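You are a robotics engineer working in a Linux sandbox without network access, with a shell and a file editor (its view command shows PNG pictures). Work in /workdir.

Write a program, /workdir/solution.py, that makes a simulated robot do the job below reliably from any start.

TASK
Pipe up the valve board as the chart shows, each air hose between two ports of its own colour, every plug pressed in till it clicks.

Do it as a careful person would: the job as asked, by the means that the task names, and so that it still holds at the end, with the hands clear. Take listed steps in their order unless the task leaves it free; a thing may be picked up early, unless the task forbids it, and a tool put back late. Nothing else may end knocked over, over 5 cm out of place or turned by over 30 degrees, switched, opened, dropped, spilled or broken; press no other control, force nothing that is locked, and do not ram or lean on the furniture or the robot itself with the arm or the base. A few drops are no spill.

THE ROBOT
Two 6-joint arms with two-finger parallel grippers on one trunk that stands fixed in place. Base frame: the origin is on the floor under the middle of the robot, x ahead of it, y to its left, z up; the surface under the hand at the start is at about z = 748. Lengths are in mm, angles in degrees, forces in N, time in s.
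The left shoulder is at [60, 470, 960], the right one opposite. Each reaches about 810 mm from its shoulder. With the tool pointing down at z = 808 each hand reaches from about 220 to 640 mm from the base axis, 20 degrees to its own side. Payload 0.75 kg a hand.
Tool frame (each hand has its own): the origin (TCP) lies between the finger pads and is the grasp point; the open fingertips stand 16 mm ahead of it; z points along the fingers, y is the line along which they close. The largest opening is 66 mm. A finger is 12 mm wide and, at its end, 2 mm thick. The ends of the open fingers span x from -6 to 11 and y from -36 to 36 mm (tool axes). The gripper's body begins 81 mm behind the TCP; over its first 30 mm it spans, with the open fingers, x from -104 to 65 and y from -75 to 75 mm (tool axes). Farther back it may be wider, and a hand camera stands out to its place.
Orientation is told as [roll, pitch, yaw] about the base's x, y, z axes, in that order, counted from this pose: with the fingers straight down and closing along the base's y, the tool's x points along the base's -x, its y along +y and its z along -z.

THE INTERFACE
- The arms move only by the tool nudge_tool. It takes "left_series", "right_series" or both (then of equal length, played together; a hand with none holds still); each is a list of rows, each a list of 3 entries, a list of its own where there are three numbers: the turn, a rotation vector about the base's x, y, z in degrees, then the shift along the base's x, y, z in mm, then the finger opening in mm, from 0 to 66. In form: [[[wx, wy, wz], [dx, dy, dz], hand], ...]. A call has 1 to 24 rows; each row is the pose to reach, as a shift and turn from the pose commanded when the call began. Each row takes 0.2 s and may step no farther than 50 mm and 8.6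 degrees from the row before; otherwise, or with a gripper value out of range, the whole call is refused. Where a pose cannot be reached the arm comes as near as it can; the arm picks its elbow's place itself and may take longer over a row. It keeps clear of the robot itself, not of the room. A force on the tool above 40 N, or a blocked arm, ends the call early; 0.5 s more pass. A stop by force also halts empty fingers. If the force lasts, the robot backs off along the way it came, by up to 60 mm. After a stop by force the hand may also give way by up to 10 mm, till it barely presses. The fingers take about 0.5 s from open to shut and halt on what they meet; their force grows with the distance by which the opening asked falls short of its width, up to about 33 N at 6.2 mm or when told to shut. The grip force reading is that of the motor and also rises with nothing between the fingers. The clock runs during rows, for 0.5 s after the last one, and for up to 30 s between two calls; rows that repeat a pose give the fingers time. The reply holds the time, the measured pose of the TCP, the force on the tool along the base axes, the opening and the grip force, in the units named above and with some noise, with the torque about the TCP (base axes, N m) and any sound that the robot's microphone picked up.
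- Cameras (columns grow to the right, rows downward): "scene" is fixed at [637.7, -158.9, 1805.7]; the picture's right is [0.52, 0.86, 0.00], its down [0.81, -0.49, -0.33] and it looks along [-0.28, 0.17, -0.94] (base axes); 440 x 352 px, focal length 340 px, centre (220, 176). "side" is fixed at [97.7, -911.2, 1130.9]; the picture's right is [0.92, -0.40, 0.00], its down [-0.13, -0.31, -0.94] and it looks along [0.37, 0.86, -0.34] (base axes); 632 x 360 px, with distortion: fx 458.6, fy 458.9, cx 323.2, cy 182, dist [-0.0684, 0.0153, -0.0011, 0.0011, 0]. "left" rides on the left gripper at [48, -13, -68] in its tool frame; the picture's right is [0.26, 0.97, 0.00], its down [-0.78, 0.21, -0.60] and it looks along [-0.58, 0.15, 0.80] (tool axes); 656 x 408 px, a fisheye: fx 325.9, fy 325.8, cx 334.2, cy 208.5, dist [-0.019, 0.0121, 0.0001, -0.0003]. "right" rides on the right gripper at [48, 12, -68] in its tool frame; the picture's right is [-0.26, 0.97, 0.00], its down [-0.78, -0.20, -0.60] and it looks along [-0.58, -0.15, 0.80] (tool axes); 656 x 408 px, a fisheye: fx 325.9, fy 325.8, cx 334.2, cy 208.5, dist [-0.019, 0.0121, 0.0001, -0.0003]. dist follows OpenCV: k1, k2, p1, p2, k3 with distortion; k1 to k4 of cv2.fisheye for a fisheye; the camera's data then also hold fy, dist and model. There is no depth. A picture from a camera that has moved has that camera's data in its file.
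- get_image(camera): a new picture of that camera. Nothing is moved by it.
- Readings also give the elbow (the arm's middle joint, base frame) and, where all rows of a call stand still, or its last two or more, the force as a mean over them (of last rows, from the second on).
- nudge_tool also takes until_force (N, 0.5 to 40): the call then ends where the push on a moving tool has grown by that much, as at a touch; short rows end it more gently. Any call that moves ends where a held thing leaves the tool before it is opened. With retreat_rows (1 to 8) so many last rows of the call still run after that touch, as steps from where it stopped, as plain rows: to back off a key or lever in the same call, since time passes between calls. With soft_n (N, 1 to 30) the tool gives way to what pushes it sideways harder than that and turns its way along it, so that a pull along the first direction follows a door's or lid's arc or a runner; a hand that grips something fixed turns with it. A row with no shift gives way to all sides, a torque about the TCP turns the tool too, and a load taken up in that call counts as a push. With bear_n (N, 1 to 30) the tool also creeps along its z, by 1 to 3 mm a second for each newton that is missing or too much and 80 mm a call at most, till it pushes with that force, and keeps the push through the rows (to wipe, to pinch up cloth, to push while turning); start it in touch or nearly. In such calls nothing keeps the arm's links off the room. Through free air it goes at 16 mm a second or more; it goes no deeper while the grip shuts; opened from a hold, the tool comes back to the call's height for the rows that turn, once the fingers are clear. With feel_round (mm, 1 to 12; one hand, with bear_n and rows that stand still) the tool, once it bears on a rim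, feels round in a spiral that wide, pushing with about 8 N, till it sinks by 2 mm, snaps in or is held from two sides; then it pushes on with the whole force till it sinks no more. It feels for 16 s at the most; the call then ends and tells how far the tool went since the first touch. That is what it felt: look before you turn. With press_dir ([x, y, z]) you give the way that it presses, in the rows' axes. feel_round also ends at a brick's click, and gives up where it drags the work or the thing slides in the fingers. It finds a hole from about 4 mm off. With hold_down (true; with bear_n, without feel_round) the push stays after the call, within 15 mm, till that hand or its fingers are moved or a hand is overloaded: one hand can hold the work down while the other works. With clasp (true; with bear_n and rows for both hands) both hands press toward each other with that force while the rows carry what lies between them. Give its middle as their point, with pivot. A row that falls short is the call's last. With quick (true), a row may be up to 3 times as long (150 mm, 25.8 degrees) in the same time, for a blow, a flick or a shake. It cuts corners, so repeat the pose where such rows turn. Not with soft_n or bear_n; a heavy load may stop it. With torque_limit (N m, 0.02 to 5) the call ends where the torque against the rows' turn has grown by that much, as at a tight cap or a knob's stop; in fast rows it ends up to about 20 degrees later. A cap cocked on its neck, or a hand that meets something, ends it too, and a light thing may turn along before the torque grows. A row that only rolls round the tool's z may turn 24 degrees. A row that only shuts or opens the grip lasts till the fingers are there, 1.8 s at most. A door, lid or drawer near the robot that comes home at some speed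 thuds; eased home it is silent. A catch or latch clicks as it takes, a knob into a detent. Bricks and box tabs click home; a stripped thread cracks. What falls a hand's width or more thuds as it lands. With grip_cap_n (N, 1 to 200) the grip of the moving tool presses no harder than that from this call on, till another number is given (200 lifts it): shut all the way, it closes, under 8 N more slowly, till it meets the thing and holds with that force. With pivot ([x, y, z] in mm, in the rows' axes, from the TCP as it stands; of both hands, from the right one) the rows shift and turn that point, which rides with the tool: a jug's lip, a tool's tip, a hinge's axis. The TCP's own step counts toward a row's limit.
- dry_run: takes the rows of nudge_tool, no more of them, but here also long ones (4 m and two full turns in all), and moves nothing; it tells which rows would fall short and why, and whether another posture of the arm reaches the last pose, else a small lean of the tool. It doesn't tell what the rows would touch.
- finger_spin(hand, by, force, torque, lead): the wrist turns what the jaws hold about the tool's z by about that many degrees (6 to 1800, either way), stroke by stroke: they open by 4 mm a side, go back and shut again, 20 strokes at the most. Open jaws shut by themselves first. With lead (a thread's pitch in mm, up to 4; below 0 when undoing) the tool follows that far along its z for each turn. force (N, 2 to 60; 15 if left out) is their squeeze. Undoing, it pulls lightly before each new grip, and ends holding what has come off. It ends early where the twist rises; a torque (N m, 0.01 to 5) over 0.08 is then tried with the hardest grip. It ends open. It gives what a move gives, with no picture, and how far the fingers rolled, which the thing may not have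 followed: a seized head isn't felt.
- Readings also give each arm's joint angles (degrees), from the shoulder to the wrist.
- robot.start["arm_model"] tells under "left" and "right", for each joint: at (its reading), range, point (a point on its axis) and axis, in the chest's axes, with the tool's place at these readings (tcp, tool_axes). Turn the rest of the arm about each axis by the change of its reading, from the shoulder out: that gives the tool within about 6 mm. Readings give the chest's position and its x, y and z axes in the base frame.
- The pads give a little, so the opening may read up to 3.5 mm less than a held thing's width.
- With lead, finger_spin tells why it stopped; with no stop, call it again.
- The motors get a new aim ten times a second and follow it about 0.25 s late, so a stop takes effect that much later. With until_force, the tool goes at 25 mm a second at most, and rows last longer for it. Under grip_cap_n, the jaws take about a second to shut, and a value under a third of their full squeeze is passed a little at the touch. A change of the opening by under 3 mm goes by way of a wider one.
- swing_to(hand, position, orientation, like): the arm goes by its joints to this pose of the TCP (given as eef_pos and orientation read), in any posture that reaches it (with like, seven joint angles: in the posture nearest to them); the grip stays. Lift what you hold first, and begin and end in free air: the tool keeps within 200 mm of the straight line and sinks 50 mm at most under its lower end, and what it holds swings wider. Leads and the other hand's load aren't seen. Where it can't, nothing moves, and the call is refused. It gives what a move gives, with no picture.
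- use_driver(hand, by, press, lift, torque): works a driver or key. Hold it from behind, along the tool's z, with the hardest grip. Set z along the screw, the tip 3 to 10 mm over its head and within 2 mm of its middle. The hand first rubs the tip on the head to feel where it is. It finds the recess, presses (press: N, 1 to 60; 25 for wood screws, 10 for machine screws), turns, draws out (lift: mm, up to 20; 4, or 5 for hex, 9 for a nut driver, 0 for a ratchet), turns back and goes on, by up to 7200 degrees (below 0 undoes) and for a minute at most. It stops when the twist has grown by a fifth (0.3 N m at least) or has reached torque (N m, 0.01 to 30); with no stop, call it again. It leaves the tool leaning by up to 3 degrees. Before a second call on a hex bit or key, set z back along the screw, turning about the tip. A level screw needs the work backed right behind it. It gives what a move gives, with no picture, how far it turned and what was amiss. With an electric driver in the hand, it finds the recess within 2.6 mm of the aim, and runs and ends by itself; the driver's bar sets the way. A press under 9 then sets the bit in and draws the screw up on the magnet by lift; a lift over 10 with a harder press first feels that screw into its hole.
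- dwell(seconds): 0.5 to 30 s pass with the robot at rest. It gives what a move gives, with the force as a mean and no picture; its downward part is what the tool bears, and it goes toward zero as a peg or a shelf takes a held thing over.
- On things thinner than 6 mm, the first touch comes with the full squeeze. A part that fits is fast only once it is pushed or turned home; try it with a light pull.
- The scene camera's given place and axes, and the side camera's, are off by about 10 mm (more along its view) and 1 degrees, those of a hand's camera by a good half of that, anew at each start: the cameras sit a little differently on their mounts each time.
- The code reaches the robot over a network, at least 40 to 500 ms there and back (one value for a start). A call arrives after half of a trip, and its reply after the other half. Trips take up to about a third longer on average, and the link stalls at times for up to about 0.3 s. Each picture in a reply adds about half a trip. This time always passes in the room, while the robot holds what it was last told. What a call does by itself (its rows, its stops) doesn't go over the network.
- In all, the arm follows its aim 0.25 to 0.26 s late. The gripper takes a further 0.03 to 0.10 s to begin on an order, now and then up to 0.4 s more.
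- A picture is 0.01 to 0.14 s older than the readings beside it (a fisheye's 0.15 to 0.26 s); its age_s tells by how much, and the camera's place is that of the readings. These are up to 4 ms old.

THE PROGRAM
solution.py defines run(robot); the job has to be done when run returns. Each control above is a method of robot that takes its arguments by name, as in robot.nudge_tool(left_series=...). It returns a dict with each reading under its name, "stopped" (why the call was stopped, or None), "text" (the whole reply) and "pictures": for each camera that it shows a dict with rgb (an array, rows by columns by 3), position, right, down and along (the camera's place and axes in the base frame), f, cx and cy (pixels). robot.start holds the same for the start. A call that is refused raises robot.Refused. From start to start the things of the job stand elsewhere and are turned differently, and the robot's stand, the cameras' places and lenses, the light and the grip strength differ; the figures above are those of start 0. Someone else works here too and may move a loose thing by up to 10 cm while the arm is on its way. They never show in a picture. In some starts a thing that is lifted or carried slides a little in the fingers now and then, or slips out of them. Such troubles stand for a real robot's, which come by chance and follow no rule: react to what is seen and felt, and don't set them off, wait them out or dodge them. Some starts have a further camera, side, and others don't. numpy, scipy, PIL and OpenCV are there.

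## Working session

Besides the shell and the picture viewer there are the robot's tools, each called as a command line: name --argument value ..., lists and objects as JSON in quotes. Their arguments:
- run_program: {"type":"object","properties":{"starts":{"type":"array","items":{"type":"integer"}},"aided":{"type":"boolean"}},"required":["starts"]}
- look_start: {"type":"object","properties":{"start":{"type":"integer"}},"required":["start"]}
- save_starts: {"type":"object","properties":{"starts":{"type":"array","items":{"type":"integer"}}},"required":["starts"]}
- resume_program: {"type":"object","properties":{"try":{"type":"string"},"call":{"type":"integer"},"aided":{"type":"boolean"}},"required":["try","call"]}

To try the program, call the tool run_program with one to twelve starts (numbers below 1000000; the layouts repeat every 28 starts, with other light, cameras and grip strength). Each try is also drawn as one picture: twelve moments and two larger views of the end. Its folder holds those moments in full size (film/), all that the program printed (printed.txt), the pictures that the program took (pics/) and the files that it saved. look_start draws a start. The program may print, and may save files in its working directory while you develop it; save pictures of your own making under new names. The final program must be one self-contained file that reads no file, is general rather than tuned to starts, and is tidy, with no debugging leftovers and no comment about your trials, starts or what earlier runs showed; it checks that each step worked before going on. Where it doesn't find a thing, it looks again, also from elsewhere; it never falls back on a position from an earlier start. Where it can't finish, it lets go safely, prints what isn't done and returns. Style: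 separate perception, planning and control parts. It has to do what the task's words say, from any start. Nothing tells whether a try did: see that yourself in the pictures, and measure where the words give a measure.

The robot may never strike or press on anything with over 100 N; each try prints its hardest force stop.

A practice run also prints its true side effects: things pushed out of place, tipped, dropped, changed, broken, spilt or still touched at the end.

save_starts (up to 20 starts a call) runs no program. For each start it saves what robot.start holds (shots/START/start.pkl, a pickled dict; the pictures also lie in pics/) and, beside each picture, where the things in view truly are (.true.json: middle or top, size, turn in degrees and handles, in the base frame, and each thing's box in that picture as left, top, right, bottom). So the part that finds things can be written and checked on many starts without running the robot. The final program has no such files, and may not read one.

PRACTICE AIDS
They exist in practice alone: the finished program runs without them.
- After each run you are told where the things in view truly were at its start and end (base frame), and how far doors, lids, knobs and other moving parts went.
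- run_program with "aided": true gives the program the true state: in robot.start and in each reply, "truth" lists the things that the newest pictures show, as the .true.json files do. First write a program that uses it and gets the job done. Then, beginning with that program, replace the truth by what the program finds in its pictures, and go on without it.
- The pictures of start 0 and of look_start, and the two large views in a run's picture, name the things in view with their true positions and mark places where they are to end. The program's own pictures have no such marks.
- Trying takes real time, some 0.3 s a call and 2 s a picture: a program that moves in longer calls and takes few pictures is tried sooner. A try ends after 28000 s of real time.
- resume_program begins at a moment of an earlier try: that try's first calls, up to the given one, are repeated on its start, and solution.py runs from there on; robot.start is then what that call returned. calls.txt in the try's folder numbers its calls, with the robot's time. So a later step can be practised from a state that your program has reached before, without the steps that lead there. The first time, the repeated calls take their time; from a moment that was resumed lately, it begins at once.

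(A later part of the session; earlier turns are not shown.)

```bash
cd /workdir; cat src/d_plan.py
```

```text
# ======================================================================================
# Planning
# ======================================================================================

# What stands on the board, in its axes: x from, x to, y from, y to, top.
BOARD_BOXES = np.array([
    (-250, 45, -185, 185, -47), (-42, 14, -155, 155, -19), (14, 42, -135, 90, -20),
    (-131, -99, 55, 155, -19), (-121, -109, 18, 55, -28), (-131, -99, -125, -25, -19), (-121, -109, -162, -125, -28),
    (-214, -182, -85, 15, -19), (-204, -192, -122, -85, -28), (-230, -180, 88, 152, -17), (-212, -184, 119, 148, 13),
] + [(x - 8, x + 8, y - 8, y + 8, 0) for x, y, _ in PORTS.values()], float)
GRIP_POINT = np.array([1.5, 0.0, 11.2])  # where a barrel's middle is to lie between the fingers
SLANT = 55.0  # between the fingers and a held plug
HOSE_GRIP = 55.0  # how far behind a barrel's middle a hose is held
STANDOFF = 50.0  # from where a hand takes its last look at what it is to grip
TETHER_SPANS = ((125, 220), (160, 205), (195, 180), (225, 150))  # from a port to its hose's free end: out and up
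LONGEST_SPAN = 285.0  # between the places where a hose is held, if it is to stay slack
FINGER_SPHERES = 28
OUTWARD = {"left": 1, "right": -1}


@functools.lru_cache(maxsize=64)
def hand_spheres(side, width):
    """The gripper as spheres in the tool's frame: x, y, z and radius; the fingers' come first."""
    spheres = []
    for sign, z in itertools.product((1, -1), (14.5, 8, 0, -10, -22, -38, -55)):
        radius = 1 + 0.165 * (16 - z)
        spheres += [(x, sign * (width / 2 + radius), z, radius)
                    for x in (-2 - 0.1 * (16 - z) + radius, 8 + 0.235 * (16 - z) - radius)]
    spheres += [(0, sign * (width / 2 + 12), -70, 20) for sign in (1, -1)]
    spheres += [(x, y, -94, 16) for x in (-16, 16) for y in (-58, -30, 0, 30, 58)]
    spheres += [(0, 0, z, 36) for z in (-125, -160, -195)]
    lens = -14 * OUTWARD[side]
    spheres += [(54, lens, -76, 16), (35, lens, -92, 10), (-80, 0, -100, 27), (-50, 0, -118, 18)]
    return np.array(spheres, float)


def placed(spheres, p, R):
    return np.c_[p + spheres[:, :3] @ R.T, spheres[:, 3]]


def lowest(side, R, width):
    """The height of a hand's lowest point over its TCP."""
    spheres = placed(hand_spheres(side, width), 0, R)
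    return (spheres[:, 2] - spheres[:, 3]).min()


def box_distance(points, boxes):
    """Each point's distance from the nearest of the boxes, which stand on the table."""
    x, y, z = points.T[:, :, None]
    gaps = np.stack([np.maximum(boxes[:, 0] - x, x - boxes[:, 1]), np.maximum(boxes[:, 2] - y, y - boxes[:, 3]),
                     z - boxes[:, 4]])
    return (np.linalg.norm(np.maximum(gaps, 0), axis=0) + np.minimum(gaps.max(axis=0), 0)).min(axis=1)


def arch(link):
    """Points along the hose that stands between two ports, in the board's axes; its stiff ends have more of them."""
    a, b = (PORT_PLACE[port] + PLUG_STAND * UP for port in link)
    angle = np.linspace(0, np.pi, 27)[:, None]
    for height in np.arange(60, 200, 4.0):
        points = a + (b - a) * (1 - np.cos(angle)) / 2 + height * np.sin(angle) * UP
        if np.linalg.norm(np.diff(points, axis=0), axis=1).sum() > HOSE_LENGTH:
            break
    return np.vstack([points] + [end + np.outer(np.linspace(-10, 10, 20), UP) for end in (a, b)])


class Room:
    """What the arms have to keep clear of."""

    def __init__(self, calibration):
        self.calibration = calibration
        self.arms = {}
        self.chart = np.array([75.0, 0, 0])
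        self.seated = set()
        self.arches = {}
        self.anchor = None  # the port in which the other end of the hose in work is seated
        self.sounds = []

    def spheres(self, side, q, width):
        """An arm as spheres in the base frame, with the plug that it holds."""
        p, R = self.calibration.tool(side, q)
        hand, held = hand_spheres(side, width), self.arms[side].held
        if held is not None:
            hand = np.vstack([np.r_[held.tip - TIP_RADIUS * held.axis, TIP_RADIUS], hand])
        _, _, elbow, _, wrist, _ = self.calibration.kinematics[side].chain(q)[2]
        forearm = np.c_[np.linspace(wrist, elbow, 6)[1:], np.full(5, 38.0)]
        return np.vstack([placed(hand, p, R), forearm])

    def gaps(self, spheres):
        """Each sphere's distance from the table, the board with its seated plugs, and the chart."""
        points = self.calibration.to_board(spheres[:, :3])
        plugs = [(x - 7, x + 7, y - 7, y + 7, PLUG_STAND) for x, y, _ in map(PORTS.get, self.seated)]
        height = points[:, 2] + PORT_HEIGHT
        x, y, _ = ((points - on_chart(self.chart, (0, 0))) @ rot(self.chart[2] * UP)).T
        before = height * np.cos(np.radians(CHART_LEAN)) - x * np.sin(np.radians(CHART_LEAN))
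        chart = np.max([before - 5, np.abs(y) - CHART_WIDTH / 2 - 3, height - CHART_HEIGHT - 5], axis=0)
        return np.min([box_distance(points, np.vstack([BOARD_BOXES] + plugs)), height, chart], axis=0) - spheres[:, 3]

    def hose_points(self):
        return self.calibration.from_board(np.vstack(list(self.arches.values()) + [[0, 0, -1e3]]))

    def hose_gap(self, spheres):
        return (np.linalg.norm(spheres[:, None, :3] - self.hose_points(), axis=-1).min(axis=1) - spheres[:, 3]).min()

    def crowding(self, spheres, points=None):
        """How much standing hose a hand pushes aside that comes down to this place."""
        offsets = (self.hose_points() if points is None else points)[:, None] - spheres[:, :3]
        offsets[..., 2] = np.minimum(offsets[..., 2], 0)
        depth = (spheres[:, 3] + 10 - np.linalg.norm(offsets, axis=-1)).max(axis=1)
        return np.clip(depth / 15, 0, 1).sum()

    def clearance(self, postures, hoses=False):
        """The least room that the arms have in these postures; an arm without one stays where it is."""
        spheres = {side: self.spheres(side, postures.get(side, arm.q), arm.width) for side, arm in self.arms.items()}
        gaps = [self.gaps(spheres[side]).min() for side in postures]
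        if hoses:
            gaps += [self.hose_gap(spheres[side]) for side in postures]
        return min(gaps + [apart(*spheres.values()) - 10])

    def span(self, postures):
        """How far apart the hands, or a hand and a port, hold a hose's ends; 0 if one end is free."""
        ends = [self.calibration.tool(side, postures.get(side, arm.q))[0] for side, arm in self.arms.items() if arm.held is not None]
        ends += [self.calibration.port(self.anchor)] if self.anchor else []
        return np.linalg.norm(ends[0] - ends[-1]) if ends else 0.0


def apart(a, b):
    return (np.linalg.norm(a[:, None, :3] - b[:, :3], axis=-1) - a[:, 3:] - b[:, 3]).min()


def joint_line(q0, q1, step=6.0):
    return list(np.linspace(q0, q1, int(np.abs(q1 - q0).max() / step) + 2)[1:])


def wrist_cost(q):
    """How awkward a posture is: near the wrist's singularity, or stretched, the arm is hard to steer."""
    return max(0, 30 - q[4]) ** 2 / 25 + max(0, abs(q[3]) - 100) / 6 + max(0, 25 - q[2]) / 2


def posture(calibration, side, p, R):
    """The joint readings for a pose, with the wrist bent the usual way; None if there are none."""
    return next((q for q in calibration.readings_for(side, p, R) if q[4] > 14), None)


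def raised(calibration, side, q, height):
    """A posture like this one with the tool so much higher, and nearer to the shoulder if need be."""
    p, R = calibration.tool(side, q)
    back = unit(calibration.kinematics[side].pivots[1] - p)
    for lean in (0, 0.3, 0.6):
        found = posture(calibration, side, p + height * (UP + lean * back), R)
        if found is not None and np.abs(found - q).max() < 70:
            return found
    return q + np.array([0, -height / 9, 0, 0, 0, 0])


def plan_route(room, goals, margin=25.0):
    """Waypoints (arms by joints) that take the arms to their goals; None if there are none.

    They keep clear of the room, of standing hoses if they can, and leave a held hose slack."""
    sides, calibration = list(goals), room.calibration
    q0, q1 = np.array([room.arms[side].q for side in sides]), np.array(list(goals.values()))

    def lifted(q, height):
        return np.array([raised(calibration, side, joints, height) for side, joints in zip(sides, q)]) if height else q

    routes, heights = [], (0, 50, 110, 200)
    starts, ends = ({height: lifted(q, height) for height in heights} for q in (q0, q1))
    for up, down in sorted(itertools.product(heights, repeat=2), key=sum):
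        a, b = starts[up], ends[down]
        routes.append([a, b, q1])
        if len(sides) == 2:
            routes += [[a, a + (b - a) * share, b, q1] for share in ([[0.7], [0.1]], [[0.1], [0.7]])]
    paths = [[dict(zip(sides, q)) for a, b in zip([q0] + route, route) for q in joint_line(a, b)] for route in routes]
    longest = max(LONGEST_SPAN, *(room.span(dict(zip(sides, q))) + 5 for q in (q0, q1)))
    options = [(route, path) for route, path in zip(routes, paths) if all(room.span(q) < longest for q in path)]

    def passable(path, hoses):
        first, last = (room.clearance(dict(zip(sides, q)), hoses) for q in (q0, q1))
        away = (np.abs(np.array([list(q.values()) for q in path]) - end).max(axis=(1, 2)) for end in (q0, q1))
        return all(room.clearance(q, hoses) > min(margin, first - 2 + 0.3 * a, last - 2 + 0.3 * b) for q, a, b in zip(path, *away))

    def brushing(option):
        return sum(room.crowding(room.spheres(side, q[side], room.arms[side].width)) for q in option[1] for side in sides)

    clear = next((route for route, path in options if passable(path, hoses=True)), None)
    return clear or next((route for route, path in sorted(options, key=brushing) if passable(path, hoses=False)), None)


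def grasp_axes(axis, approach, slant):
    """The tool's axes for a thing along this axis that lies at a slant to the fingers."""
    s, c = np.sin(np.radians(slant)), np.cos(np.radians(slant))
    x, z = s * axis - c * approach, c * axis + s * approach
    return np.column_stack([x, np.cross(z, x), z])


def square_to(axis, direction):
    return unit(direction - (direction @ axis) * axis)


def plan_grasps(room, side, centre, axis, width, slants=(SLANT,), toward=-UP, other_q=None):
    """Ways to grip a barrel or a piece of hose, the best first: cost, approach direction and slant."""
    calibration, grasps = room.calibration, []
    other = next(arm for name, arm in room.arms.items() if name != side)
    others = room.spheres(other.side, other.q if other_q is None else other_q, other.width)
    downward = square_to(axis, np.array([0.01, 0, -1]))
    for slant, roll in itertools.product(slants, range(-180, 180, 10)):
        approach = rot(axis * roll) @ downward
        R = grasp_axes(axis, approach, slant)
        if room.gaps(placed(hand_spheres(side, width), centre - R @ GRIP_POINT, R)).min() < -3:
            continue
        near, far = (posture(calibration, side, centre - R @ GRIP_POINT - back * approach, R) for back in (0, STANDOFF))
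        if near is None or far is None or np.abs(near - far).max() > 45:
            continue
        spheres = room.spheres(side, near, width)
        gaps = np.minimum(room.gaps(spheres), room.gaps(room.spheres(side, far, width)))
        tips, body, between = gaps[:FINGER_SPHERES].min(), gaps[FINGER_SPHERES:].min(), apart(spheres, others)
        if tips > -3 and body > 3 and between > 12:
            cost = wrist_cost(near) + wrist_cost(far) / 2 + room.crowding(spheres) + abs(slant - slants[0]) / 4
            cost += max(0, 1 - tips) + max(0, 12 - body) / 3 + max(0, 40 - between) / 6
            cost += angle_between(approach, toward) / 12 + np.abs(far - room.arms[side].q).max() / 60
            grasps.append((cost, approach, slant))
    return sorted(grasps, key=lambda grasp: grasp[0])


def lying_grasps(room, side, plug, by_hose=False):
    return plan_grasps(room, side, grip_spot(plug, by_hose) + 3 * by_hose * UP, plug.axis, 22, (SLANT, 65, 45))


def slant_of(held):
    return np.degrees(np.arctan2(held.axis[0], held.axis[2]))


def well_held(held, slack=0.0):
    """Whether a barrel lies between the fingers so that they can press it home."""
    x, _, z = held.centre
    return abs(x - GRIP_POINT[0]) < 6 + slack and 2 - slack < z < 14 + slack and abs(slant_of(held) - SLANT) < 12 + 3 * slack


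def grip_spot(plug, by_hose):
    return plug.centre - HOSE_GRIP * by_hose * plug.axis


def upright(held, azimuth):
    """The tool's axes that stand a held plug on its tip, the fingers pointing toward the azimuth."""
    R = tool_axes(azimuth, 90 - slant_of(held), camera_up=False)
    return rot_between(R @ held.axis, -UP) @ R


USUAL_HOLD = Plug(None, GRIP_POINT, [np.sin(np.radians(SLANT)), 0, np.cos(np.radians(SLANT))])


def insertion_poses(room, side, port, toward, held):
    """The azimuths from which a hand can seat a plug in a port, each with its cost and the room that it takes.

    The hand should about face the hose's other end."""
    calibration = room.calibration
    for azimuth in range(-140, 141, 10):
        R = upright(held, azimuth)
        seated, above = (posture(calibration, side, calibration.port(port) + height * UP - R @ held.tip, R)
                         for height in (-SEATED_DEPTH, 60))
        if seated is None or above is None or np.abs(seated - above).max() > 45:
            continue
        spheres = room.spheres(side, seated, 24)[int(room.arms[side].held is not None):]
        gaps = room.gaps(spheres)
        tips, body = gaps[:FINGER_SPHERES].min(), gaps[FINGER_SPHERES:].min()
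        if tips > 0 and body > 2:
            cost = wrist_cost(seated) + max(0, 4 - tips) + max(0, 12 - body) / 2 + (wrap(azimuth - toward) / 40) ** 2
            p, R = calibration.tool(side, seated)
            sight = np.linspace(p + R @ calibration.seat(side)[0], calibration.port(port), 7)[:-1]
            yield azimuth, cost, np.vstack([spheres, np.c_[sight, np.full(len(sight), 6.0)]])


def plan_insertions(room, side, port, toward, held):
    """The azimuths from which a hand can seat a plug in a port, the best first."""
    poses = insertion_poses(room, side, port, toward, held)
    return [azimuth for azimuth, *_ in sorted(poses, key=lambda pose: pose[1] + room.crowding(pose[2]))]


def facing(calibration, side, link, port):
    """Where a hose runs from the hand that seats it: to the other hand at first, then to its seated end."""
    if port == link[0]:
        return -90 * OUTWARD[side]
    return azimuth_of(calibration.port(link[0]) - calibration.port(port))


class Schedule:
    """Weighs the orders in which the links can be piped, and the hands for their ports, by the hoses in the way."""

    REGRIP = 8.0  # the cost of one hand seating both ends

    def __init__(self, room, links):
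        calibration, self.links, self.poses = room.calibration, links, {}
        arches = {link: calibration.from_board(arch(link)) for link in links}
        for link, end, side in itertools.product(links, (0, 1), SIDES):
            poses = insertion_poses(room, side, link[end], facing(calibration, side, link, link[end]), USUAL_HOLD)
            self.poses[link[end], side] = [(cost, {other: room.crowding(spheres, arches[other]) for other in links})
                                           for _, cost, spheres in poses]

    def port_cost(self, port, side, done):
        return min((cost + sum(map(crowding.get, done)) for cost, crowding in self.poses[port, side]), default=200)

    def hands(self, link, done):
        """The cost of piping a link after those that are done, and the best hand for each of its ports."""
        return min((self.port_cost(link[0], a, done) + self.port_cost(link[1], b, done) + self.REGRIP * (a == b), (a, b))
                   for a, b in itertools.product(SIDES, repeat=2))

    @functools.lru_cache(maxsize=None)
    def cost(self, link, done):
        """The cost of piping this link next, and all the others after it."""
        after = done | {link}
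        return self.hands(link, done)[0] + min((self.cost(other, after) for other in self.links if other not in after), default=0)


def viewing_posture(room, side, target, distance, orientations, gaze=24.0):
    """The handiest posture from which a hand's camera sees a point, so many degrees off the way its fingers point."""
    calibration = room.calibration
    spot = calibration.seat(side)[0] * [1, 0.5, 1] + distance * rot([0, -gaze, 0])[:, 2]
    options = [posture(calibration, side, target - R @ spot, R) for R in orientations]
    costs = [(wrist_cost(q) + np.abs(q - room.arms[side].q).max() / 60 + rank / 2, rank)
             for rank, q in enumerate(options) if q is not None and room.clearance({side: q}) > 12]
    return options[min(costs)[1]] if costs else None


def within_reach(calibration, side, p, R):
    """The posture for this pose, or for the nearest one toward the arm's shoulder that is handy."""
    shoulder = calibration.kinematics[side].pivots[1]
    for back in range(0, 300, 25):
        q = posture(calibration, side, p + back * unit((shoulder - p) * [1, 1, 0]), R)
        if q is not None and q[2] > 20:
            return q
    return None


def resting_posture(calibration, side):
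    return posture(calibration, side, np.array([300, OUTWARD[side] * 380, 1040.0]), tool_axes(-OUTWARD[side] * 40, 70, False))


def tip_up_posture(calibration, side, held, place, azimuth):
    """A posture from which a hose hangs steeply down, its plug's tip raised toward the azimuth."""
    for rise in (55, 40, 20):
        q = within_reach(calibration, side, np.array(place, float), tool_axes(azimuth, slant_of(held) - rise, True))
        if q is not None and wrist_cost(q) < 5:
            return q
    return None


def dangling_posture(calibration, side, held, place, azimuth):
    """A posture from which a hose droops forward, clear of the hand; and about where its free plug then hangs."""
    R = tool_axes(azimuth, 107 - slant_of(held), False)
    return within_reach(calibration, side, np.array(place, float), R), place + 92 * heading(azimuth) - 180 * UP


def presenting_posture(calibration, side, held):
    return dangling_posture(calibration, side, held, (340, OUTWARD[side] * 130, 1215), -OUTWARD[side] * 45)


def tethered_postures(room, side, port, bearings, elevations, looks):
    """Postures in which a hand holds up one end of a hose, with little slack, while the other is at a port.

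    Each comes with its cost and the hand's bearing from the port; it looks so many degrees past the port."""
    calibration, width = room.calibration, room.arms[side].width
    for bearing, (distance, height), look, elevation in itertools.product(bearings, TETHER_SPANS, looks, elevations):
        p = calibration.port(port) + distance * heading(bearing) + height * UP
        q = posture(calibration, side, p, tool_axes(bearing + 180 + look, elevation, False))
        if q is not None and q[2] > 10:
            spheres = room.spheres(side, q, width)
            if room.gaps(spheres).min() > 25:
                yield wrist_cost(q) + 2 * room.crowding(spheres) + max(0, q[4] - 70) / 10 + abs(look) / 25, bearing, q


def waiting_posture(room, side, port, azimuth, other_q):
    """Where a hand holds the other end of a hose that goes into a port from this azimuth.

    The hands face each other, so that the hose can't fall behind a gripper."""
    arm = room.arms[side]
    others = room.spheres(arm.other.side, other_q, arm.other.width)
    options = [(cost + ((bearing - azimuth) / 45) ** 2, q)
               for cost, bearing, q in tethered_postures(room, side, port, azimuth + np.arange(-75, 76, 15), (55, 35), (-25, 0, 25))
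               if apart(room.spheres(side, q, arm.width), others) > 90]
    return min(options, key=lambda option: option[0], default=(0, None))[1]


def offering_posture(room, side, port):
    """Where a hand offers the free end of a hose that is seated in a port, and the way that the other hand comes.

    The hands face each other, and the hose leaves sideways between them."""
    arm, options = room.arms[side], []
    postures = tethered_postures(room, side, port, range(105, 256, 15), [90 - slant_of(arm.held)], OUTWARD[side] * np.array([-30, -50, -70]))
    for cost, bearing, q in sorted(postures, key=lambda option: option[0])[:25]:
        p, R = room.calibration.tool(side, q)
        plug, toward = arm.held.moved(p, R), -R[:, 2] * [1, 1, 0]
        grasps = plan_grasps(room, arm.other.side, grip_spot(plug, not arm.by_hose), plug.axis, 40, toward=toward, other_q=q)
        options += [(cost + grasp_cost + max(0, 70 - angle_between(approach, heading(bearing))) / 5, q, approach)
                    for grasp_cost, approach, _ in grasps if angle_between(approach, toward) < 35]
    return min(options, key=lambda option: option[0], default=(0, None, None))[1:]
```

```bash
cd /workdir; cat src/f_skills.py
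```

```text
# ======================================================================================
# Control: the skills
# ======================================================================================

# Views of the board for the calibration, for the left hand: place over the board, azimuth, elevation, camera up.
TOUR = (((-90, 60, 170), -30, 80, False), ((-60, 70, 100), -60, 60, True), ((-80, 70, 100), -100, 55, True),
        ((-130, 40, 70), -90, 42, False), ((-150, 10, 70), -10, 42, False), ((-70, 60, 80), -25, 42, False))
# Where a plug's tip tries for the bore, ahead and aside of where that is seen.
PROBES = ((-1.7, 0), (-3.7, 0), (0.3, 0), (-2.7, 1.7), (-2.7, -1.7), (-0.7, 1.7), (-0.7, -1.7), (-5.5, 0), (2.2, 0))
# The presses on a plug that is in its bore: force, and how far the hand leans ahead and aside to free it.
PRESSES = ((11, 0, 0), (14, 0.5, 0), (17, 1, 0), (17, 4, 0), (17, 1, 3), (17, 1, -3), (17, -2, 0),
           (21, 2, 0), (21, 6, 0), (21, 2, 4), (21, 2, -4), (25, 2, 0))


def rest(*arms):
    travel({arm: resting_posture(arm.calibration, arm.side) for arm in arms})


def retire(arm):
    """Takes an empty hand to its rest from wherever it is, backing out first if it is among things."""
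    q = resting_posture(arm.calibration, arm.side)
    if np.abs(q - arm.q).max() > 5:
        if arm.room.clearance({arm.side: arm.q}, hoses=True) < 25 or arm.other.held is not None:
            withdraw(arm, -arm.pose[1][:, 2])
        arm.travel(q)


def locate_board(arm, first_views):
    """Finds the board in the hands' first pictures, or else from other places above the table."""
    def views():
        yield from first_views
        rest(arm.other)
        for x, y in ((400, 0), (400, 120), (400, -120), (480, 0), (320, 0)):
            arm.travel(within_reach(arm.calibration, arm.side, np.array([x, y, 1080.0]), tool_axes(20, 60, True)), hold=2)
            yield arm.look()

    for view in views():
        board = find_board(view)
        if board is not None:
            arm.calibration.set_board(board)
            for picture in first_views:
                arm.calibration.learn(picture, PORTS)
            return
    raise Trouble("the board isn't to be seen")


def calibrate(arm):
    calibration, out = arm.calibration, OUTWARD[arm.side]
    for (x, y, z), azimuth, elevation, camera_up in TOUR:
        q = within_reach(calibration, arm.side, calibration.from_board([x, out * y, z]), tool_axes(out * azimuth, elevation, camera_up))
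        if q is not None:
            arm.travel(q, hold=2)
            view = calibration.learn(arm.look(), PORTS)
            say(arm.side, 'ports', len(view.ports))  #DEV


def consult_chart(arm):
    """Looks at the chart from two sides at most; notes where it stands, and returns its links or None."""
    room, calibration, inward = arm.room, arm.calibration, -OUTWARD[arm.side]
    for azimuths in ((10, 25, -5), (35, 45, 20)):
        orientations = [tool_axes(inward * azimuth, elevation, False) for azimuth in azimuths for elevation in (72, 80, 64)]
        middle = calibration.from_board(on_chart(room.chart, (135, 70)))
        arm.travel(viewing_posture(room, arm.side, middle, 370, orientations, gaze=49), width=66, hold=2)
        view = arm.look()
        pose, share = find_chart(view, calibration)
        say('chart', pose, share, read_chart(view, calibration, pose))  #DEV
        if share > 0.4:
            room.chart = pose
            links = read_chart(view, calibration, pose)
            if links:
                return links
    return None


def survey(arm, thorough):
    """The plugs that lie on this arm's side of the board; a thorough search also takes in the board and the table's end."""
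    calibration, out = arm.calibration, OUTWARD[arm.side]
    orientations = [tool_axes(-out * azimuth, elevation, True) for azimuth in (10, 30, -10, 50) for elevation in (48, 60)]
    spots = [(x, 300, 250) for x in (-230, -90, 50)]
    if thorough:
        spots = [(x, 480, 260) for x in (0, -200)] + spots + [(x, 70, 340) for x in (10, -110, -230)]
    views = []
    for x, y, distance in spots:
        target = calibration.from_board([x, out * y, -PORT_HEIGHT])
        with contextlib.suppress(Unreachable):
            arm.travel(viewing_posture(arm.room, arm.side, target, distance, orientations, gaze=49), width=66, hold=1)
            views.append(arm.look())

    def beside_board(points):
        x, y, _ = calibration.to_board(points).T
        return (out * y > 185) | (thorough & (x < -255))

    plugs = lying_plugs(views, calibration.table_z, beside_board)
    if plugs:
        corner = calibration.from_board([-400, out * 420, 0])[:2] - [0, 280]
        judge_plugs(plugs, table_maps(views, ground_grid(corner, corner + [680, 560], calibration.table_z + 5, 1)), corner)
    if thorough:
        plugs += [plug for plug in stray_plugs(views, calibration, arm.room.seated)
                  if all(np.linalg.norm(plug.centre - other.centre) > 25 for other in plugs)]
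    for p in plugs: say('  lying', p.colour, p.centre, round(azimuth_of(p.axis)), 'score %.2f' % p.score, p.room, p.uncovered)  #DEV
    return plugs


def inspect(arm, ports):
    """Those of these ports in which this hand's camera sees a plug stand, from up to four sides."""
    calibration, inward, plugged = arm.calibration, -OUTWARD[arm.side], set()
    for azimuth in (75, 35, 0, 105):
        doubtful = [port for port in ports if port not in plugged and inward * PORT_PLACE[port][1] < 50]
        if doubtful:
            target = np.mean([calibration.port(port) for port in doubtful], axis=0)
            orientations = [tool_axes(inward * (azimuth + turn), elevation, False) for turn in (0, -15, 15) for elevation in (85, 95)]
            with contextlib.suppress(Unreachable):
                arm.travel(viewing_posture(arm.room, arm.side, target, 330, orientations, gaze=45), width=66, hold=2)
                view = arm.look()
                plugged |= {port for port in ports if port not in plugged and seated_score(view, calibration, port) > 0.15}
    return plugged


def sight(view, plug, mm=1.0, degrees=1.0):
    """A plug's pose after one more picture, also if it has moved a little."""
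    seen = track_plug(view, plug.blurred(mm, degrees))
    if seen.score < 0.3:
        nearby = find_plugs(view, plug.colour, lambda points: np.linalg.norm(points - plug.centre, axis=1) < 35)
        seen = max([seen] + [fit_plug(view, plug.blurred(8, 8), other) for other in nearby[:2]], key=lambda found: found.score)
    say('  sight', seen.centre, seen.axis, 'moved', seen.centre - plug.centre, 'score %.2f' % seen.score, 'truth', truth_near(seen))  #DEV
    if seen.score < 0.2:
        raise Trouble(f"the {plug.colour} plug isn't where it was")
    return seen


def reach(arm, p, R, width=None, step=8.0, tolerance=0.8):
    """Goes straight to a pose, and once more if the tool came to rest off it."""
    arm.line(p, R, width, step)
    miss = p - arm.pose[0]
    if np.linalg.norm(miss) > tolerance:
        arm.line(p + 0.5 * miss, R, step=step)
    say('  reach miss', miss, p - arm.pose[0])  #DEV


def refit_hold(arm, view):
    """Updates where the held plug lies between the fingers."""
    seen = held_plug(view, arm.held)
    say('  hold', seen.centre, np.degrees(np.arctan2(seen.axis[:2], seen.axis[2])), 'tip', seen.tip, 'score %.2f' % seen.score, 'w', arm.opening)  #DEV
    if seen.score > 0.15:
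        arm.held = seen


def close_on(arm, plug, by_hose):
    """Shuts the fingers and notes what they hold."""
    arm.grip(0, rows=4)
    say('  closed', arm.opening, arm.reply[arm.side + '_finger_force'])  #DEV
    if not (2 < arm.opening < 8 if by_hose else 9 < arm.opening < 16):
        arm.grip(30)
        raise Trouble(f"the {arm.side} hand missed the {plug.colour} hose")
    held = plug.within(*arm.pose)
    arm.held, arm.by_hose = Plug(plug.colour, held.centre * [1, 0, 1], held.axis * [1, 0, 1]), by_hose
    if not by_hose:
        refit_hold(arm, arm.look())


def pick(arm, plug, by_hose=False):
    """Grips a lying plug by its barrel, or by the hose behind it."""
    room, width = arm.room, 30.0 if by_hose else float(np.clip(9 + 2 * plug.room, 19, 26))
    for _ in range(3):
        grasps = lying_grasps(room, arm.side, plug, by_hose)
        if not grasps:
            raise Trouble(f"the {arm.side} hand can't get at the {plug.colour} plug")
        _, approach, slant = grasps[0]
        R = grasp_axes(plug.axis, approach, slant)
        arm.travel(arm.posture(grip_spot(plug, by_hose) - R @ GRIP_POINT - STANDOFF * approach, R), width=44, hold=2)
        before, plug = plug, sight(arm.look(), plug, (4, 4, 0.5), (4, 4, 1))
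        if np.linalg.norm(plug.centre - before.centre) < 6 and angle_between(plug.axis, before.axis) < 10:
            break
    approach = square_to(plug.axis, approach)
    R = grasp_axes(plug.axis, approach, slant)
    p = grip_spot(plug, by_hose) - R @ GRIP_POINT + (6 if by_hose else 2) * approach
    p = p - approach * max(0, 1 - room.gaps(placed(hand_spheres(arm.side, width)[:FINGER_SPHERES], p, R)).min())
    reach(arm, p - 15 * approach, R, width, tolerance=1.5)
    before = arm.force  #DEV
    arm.line(p, R, step=4)
    say('  at plug', plug.within(*arm.pose).centre, 'F', before, arm.force)  #DEV
    if arm.force[2] > 14:
        arm.send([arm.pushing(*arm.pose, -2 * UP, GRIP_POINT)] * 2)
    close_on(arm, plug, by_hose)


def lift(arm):
    """Peels a hose off where it lies, its plug's tip up, so that whatever lies on it slides off."""
    calibration, (p, R) = arm.calibration, arm.pose
    arm.line(p + 30 * UP)
    way = unit((R @ arm.held.axis) * [1, 1, 0])
    q = tip_up_posture(calibration, arm.side, arm.held, np.r_[p[:2], calibration.table_z + 455] - 130 * way, azimuth_of(way))
    arm.travel(raised(calibration, arm.side, arm.q, 300) if q is None else q, speed=0.7)


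def lift_end(arm):
    """Raises the loose end of a hose that is seated in a port."""
    (p, R), port = arm.pose, arm.calibration.port(arm.room.anchor)
    arm.line(p + 30 * UP)
    arm.travel(within_reach(arm.calibration, arm.side, port + 0.6 * (p - port) * [1, 1, 0] + 180 * UP, R), speed=0.5)


def own_place(arm):
    """A place on a hand's own side from which a hose hangs clear of the table."""
    return np.array([380, arm.calibration.from_board([0, OUTWARD[arm.side] * 330, 0])[1], 1215])


def dangle(arm):
    arm.travel(dangling_posture(arm.calibration, arm.side, arm.held, own_place(arm), -OUTWARD[arm.side] * 45)[0], speed=0.7)


def unloop(arm):
    """Turns a held plug's tip up and back, so that a loop in its hose falls out."""
    arm.travel(tip_up_posture(arm.calibration, arm.side, arm.held, own_place(arm), -OUTWARD[arm.side] * 90), hold=4)
    dangle(arm)


def lay_down(arm):
    """Lays a hose that one hand holds out on the table, on that hand's side."""
    calibration, out = arm.calibration, OUTWARD[arm.side]
    dangle(arm)
    R = grasp_axes(heading(-out * 90), -UP, slant_of(arm.held))
    for y, height in ((460, 400), (400, 200), (250, 40), (250, 12)):
        p = calibration.from_board([-110, out * y, height - PORT_HEIGHT]) - R @ GRIP_POINT
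        arm.travel(within_reach(calibration, arm.side, p, R), speed=0.6)
    withdraw(arm, UP)


def present(arm):
    """Holds a hose up for the other hand; returns about where its free plug hangs."""
    q, hanging = presenting_posture(arm.calibration, arm.side, arm.held)
    arm.travel(q, speed=0.6)
    return hanging


def level_orientations(azimuths):
    return [tool_axes(azimuth, 90 - SLANT, False) for azimuth in azimuths]


def find_hanging(arm, expected):
    """Looks for the free plug of the hose that the other hand holds up, from up to three sides."""
    held, inward = arm.other.held.moved(*arm.other.pose), -OUTWARD[arm.side]

    def near(points):
        return ((np.linalg.norm(points[:, :2] - expected[:2], axis=1) < 190) & (np.abs(points[:, 2] - expected[2]) < 130)
                & (np.linalg.norm(points - held.centre, axis=1) > 60))

    for azimuths, gaze in (((60, 45, 75), 18), ((25, 40, 10), 28), ((90, 75, 105), 8)):
        arm.travel(viewing_posture(arm.room, arm.side, expected, 260, level_orientations(inward * np.array(azimuths)), gaze), width=66, hold=2)
        view = arm.look()
        plugs = find_plugs(view, held.colour, near)
        for p in plugs: say('  hanging', p.centre, p.axis, 'score %.2f' % p.score, 'rel', p.centre - arm.other.pose[0], 'truth', truth_near(p))  #DEV
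        if plugs and plugs[0].centre[2] > arm.other.pose[0][2] - 85:
            break
        if plugs:
            axis = 0.22 * unit((held.centre - plugs[0].centre) * [1, 1, 0]) - UP
            return fit_plug(view, Plug(held.colour, plugs[0].centre, axis).blurred(20, 8), plugs[0])
    raise Trouble(f"the {held.colour} hose doesn't hang free")


def still(arm, plug):
    """Watches a hanging plug till it has stopped swinging."""
    for _ in range(8):
        before, plug = plug, sight(arm.look(), plug, 3, 2)
        if np.linalg.norm(plug.centre - before.centre) < 1.0:
            return plug
        arm.call("dwell", seconds=1.3)
    return plug


def take(arm, plug, by_hose, toward):
    """Grips a hanging plug by its barrel, or by the hose behind it, coming about that way."""
    def aim():
        way = square_to(plug.axis, approach)
        R = grasp_axes(plug.axis, way, SLANT)
        return grip_spot(plug, by_hose) - R @ GRIP_POINT + (8 if by_hose else 4) * way, R, way

    grasps = plan_grasps(arm.room, arm.side, grip_spot(plug, by_hose), plug.axis, 44, toward=toward)
    if not grasps:
        raise Trouble(f"the {arm.side} hand can't get at the plug")
    approach = grasps[0][1]
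    say('  grasp', azimuth_of(approach), grasps[0][0], 'toward', azimuth_of(toward))  #DEV
    p, R, way = aim()
    arm.travel(arm.posture(p - STANDOFF * way, R), width=50, hold=2)
    plug = sight(arm.look(), plug)
    for _ in range(3):
        p, R, way = aim()
        reach(arm, p, R, 36, tolerance=1.5)
        if by_hose:
            break
        arm.grip(36, rows=1)
        plug = sight(arm.look(), plug, 2 + 3 * np.abs(way), 2)
        if np.linalg.norm(aim()[0] - arm.pose[0]) < 3.5:
            break
    close_on(arm, plug, by_hose)


def hand_over(arm, by_hose):
    """Has the other hand take the free end of the hose that this one holds."""
    taker = arm.other
    plug = find_hanging(taker, present(arm))
    across = unit(np.cross(UP, plug.centre - arm.pose[0]))
    toward = across * np.sign(across @ (plug.centre - taker.kinematics.pivots[1]))
    sideways = level_orientations(azimuth_of(toward) + np.array([45, -45, 30, -30, 0]))
    taker.travel(viewing_posture(arm.room, taker.side, plug.centre, 170, sideways), hold=2)
    take(taker, still(taker, sight(taker.look(), plug, 3, 3)), by_hose, toward)


def let_hang(arm):
    """Lets go of one end of a hose that both hands hold, at the place where it will hang."""
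    keeper, azimuth = arm.other, -OUTWARD[arm.side] * 50
    spread(arm.room.arms.values())
    q, hanging = presenting_posture(arm.calibration, keeper.side, keeper.held)
    R = upright(arm.held, azimuth)
    travel({keeper: q, arm: arm.posture(hanging - R @ arm.held.centre, R)}, speed=0.6)
    withdraw(arm, -heading(azimuth))


def pass_on(arm, port):
    """Has the other hand take over the free end of a hose that is seated in a port."""
    q, toward = offering_posture(arm.room, arm.side, port)
    say('  offer', q is not None and where(arm, q))  #DEV
    arm.travel(q, speed=0.6)
    snap(arm.robot)  #DEV
    take(arm.other, arm.held.moved(*arm.pose).blurred(3, 4), not arm.by_hose, toward)
    snap(arm.robot)  #DEV
    withdraw(arm, -unit(arm.pose[1][:, 2] * [1, 1, 0]))


def spread(arms):
    """Takes two hands that hold one hose apart, facing each other."""
    travel({arm: arm.posture(np.array([385, OUTWARD[arm.side] * 125, 1080.0]), tool_axes(-OUTWARD[arm.side] * 85, 52, False))
            for arm in arms}, speed=0.6)


def withdraw(arm, backward):
    """Opens the fingers and takes them away from what they held."""
    arm.held = None
    arm.grip(26)
    p, R = arm.pose
    arm.line(p + 24 * backward + 4 * UP, R, step=8)
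    try:
        arm.line(p + 24 * backward - 60 * R[:, 2] + 15 * UP, R, step=20)
    except Unreachable:
        arm.travel(raised(arm.calibration, arm.side, arm.q, 50))


def hover(arm, port, azimuth):
    """Brings the held plug over a port and looks; returns where the port's mouth is for this arm."""
    calibration, before = arm.calibration, arm.held
    R = upright(arm.held, azimuth)
    arm.line(calibration.port(port) + 14 * UP - R @ arm.held.tip, R, step=8, hold=2)
    view = calibration.learn(arm.look(), [name for name in PORTS if name not in arm.room.seated])
    refit_hold(arm, view)
    p, R = arm.pose
    mouth = p + R @ view.tool[1].T @ (calibration.port(port) - view.tool[0])
    say('  hover', port, azimuth, 'ports', view.ports, 'local', mouth - calibration.port(port), 'q', arm.q)  #DEV
    if angle_between(arm.held.axis, before.axis) > 8:
        raise Trouble(f"the plug has turned in the {arm.side} hand")
    return mouth


def tip_of(arm):
    return arm.held.moved(*arm.pose).tip


def push(arm, spot, R, force, rows=2):
    """Pushes the held plug down with a force, its tip over a spot; returns how deep the tip is."""
    tip = np.r_[spot[:2], tip_of(arm)[2] - 1]
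    arm.send([arm.pushing(tip - R @ arm.held.tip, R, -force * UP, arm.held.tip)] * rows)
    say('  push', force, 'tip', tip_of(arm) - spot, 'F', arm.reply[arm.side + '_contact_force'], 'w', arm.opening, arm.room.sounds[-1:])  #DEV
    return spot[2] - tip_of(arm)[2]


def enter(arm, mouth, azimuth, clicked):
    """Finds the port's bore with the plug's tip; returns the spot at which it went in, or None."""
    R, ahead, aside = upright(arm.held, azimuth), heading(azimuth), heading(azimuth + 90)
    for a, b in PROBES:
        spot = mouth + a * ahead + b * aside
        if tip_of(arm)[2] < mouth[2] + 3:
            arm.line(arm.pose[0] + (mouth[2] + 5 - tip_of(arm)[2]) * UP, R, step=4)
        reach(arm, spot + 3 * UP - R @ arm.held.tip, R, step=4, tolerance=0.5)
        arm.line(spot - 2 * UP - R @ arm.held.tip, R, step=2)
        say('  try %.1f %.1f' % (a, b), 'tip', tip_of(arm) - spot)  #DEV
        if tip_of(arm)[2] > mouth[2] + 5:
            return None
        push(arm, spot, R, 4)
        depth = push(arm, spot, R, 7)
        if depth > 9 and not clicked():
            return None  # It has slid down beside the port.
        if depth > 4 or (depth > 2 and push(arm, spot, R, 10) > 4):
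            return spot
    return None


def press_home(arm, spot, azimuth, clicked):
    """Presses the plug harder and harder, rocking it, till it clicks; then eases off."""
    R, ahead, aside = upright(arm.held, azimuth), heading(azimuth), heading(azimuth + 90)
    for force, a, b in PRESSES:
        if push(arm, spot + a * ahead + b * aside, R, force) > SEATED_DEPTH + 3 or clicked():
            break
    if clicked():
        push(arm, spot + ahead, R, force + 2, rows=1)
    push(arm, spot, R, 4, rows=1)


def seat(arm, port, azimuth):
    """Presses the held plug into a port till it clicks, and lets go."""
    sounds = arm.room.sounds
    earlier = len(sounds)

    def clicked():
        return sounds[earlier:][-1:] == ["snap"]

    try:
        spot = enter(arm, hover(arm, port, azimuth), azimuth, clicked)
        if spot is not None:
            press_home(arm, spot, azimuth, clicked)
        if not clicked():
            raise Trouble(f"the plug didn't click into {port}")
    except Trouble:
        if not clicked():
            arm.line(arm.pose[0] + 35 * UP, step=5)
            raise
    arm.room.seated.add(port)
    withdraw(arm, -heading(azimuth))
```

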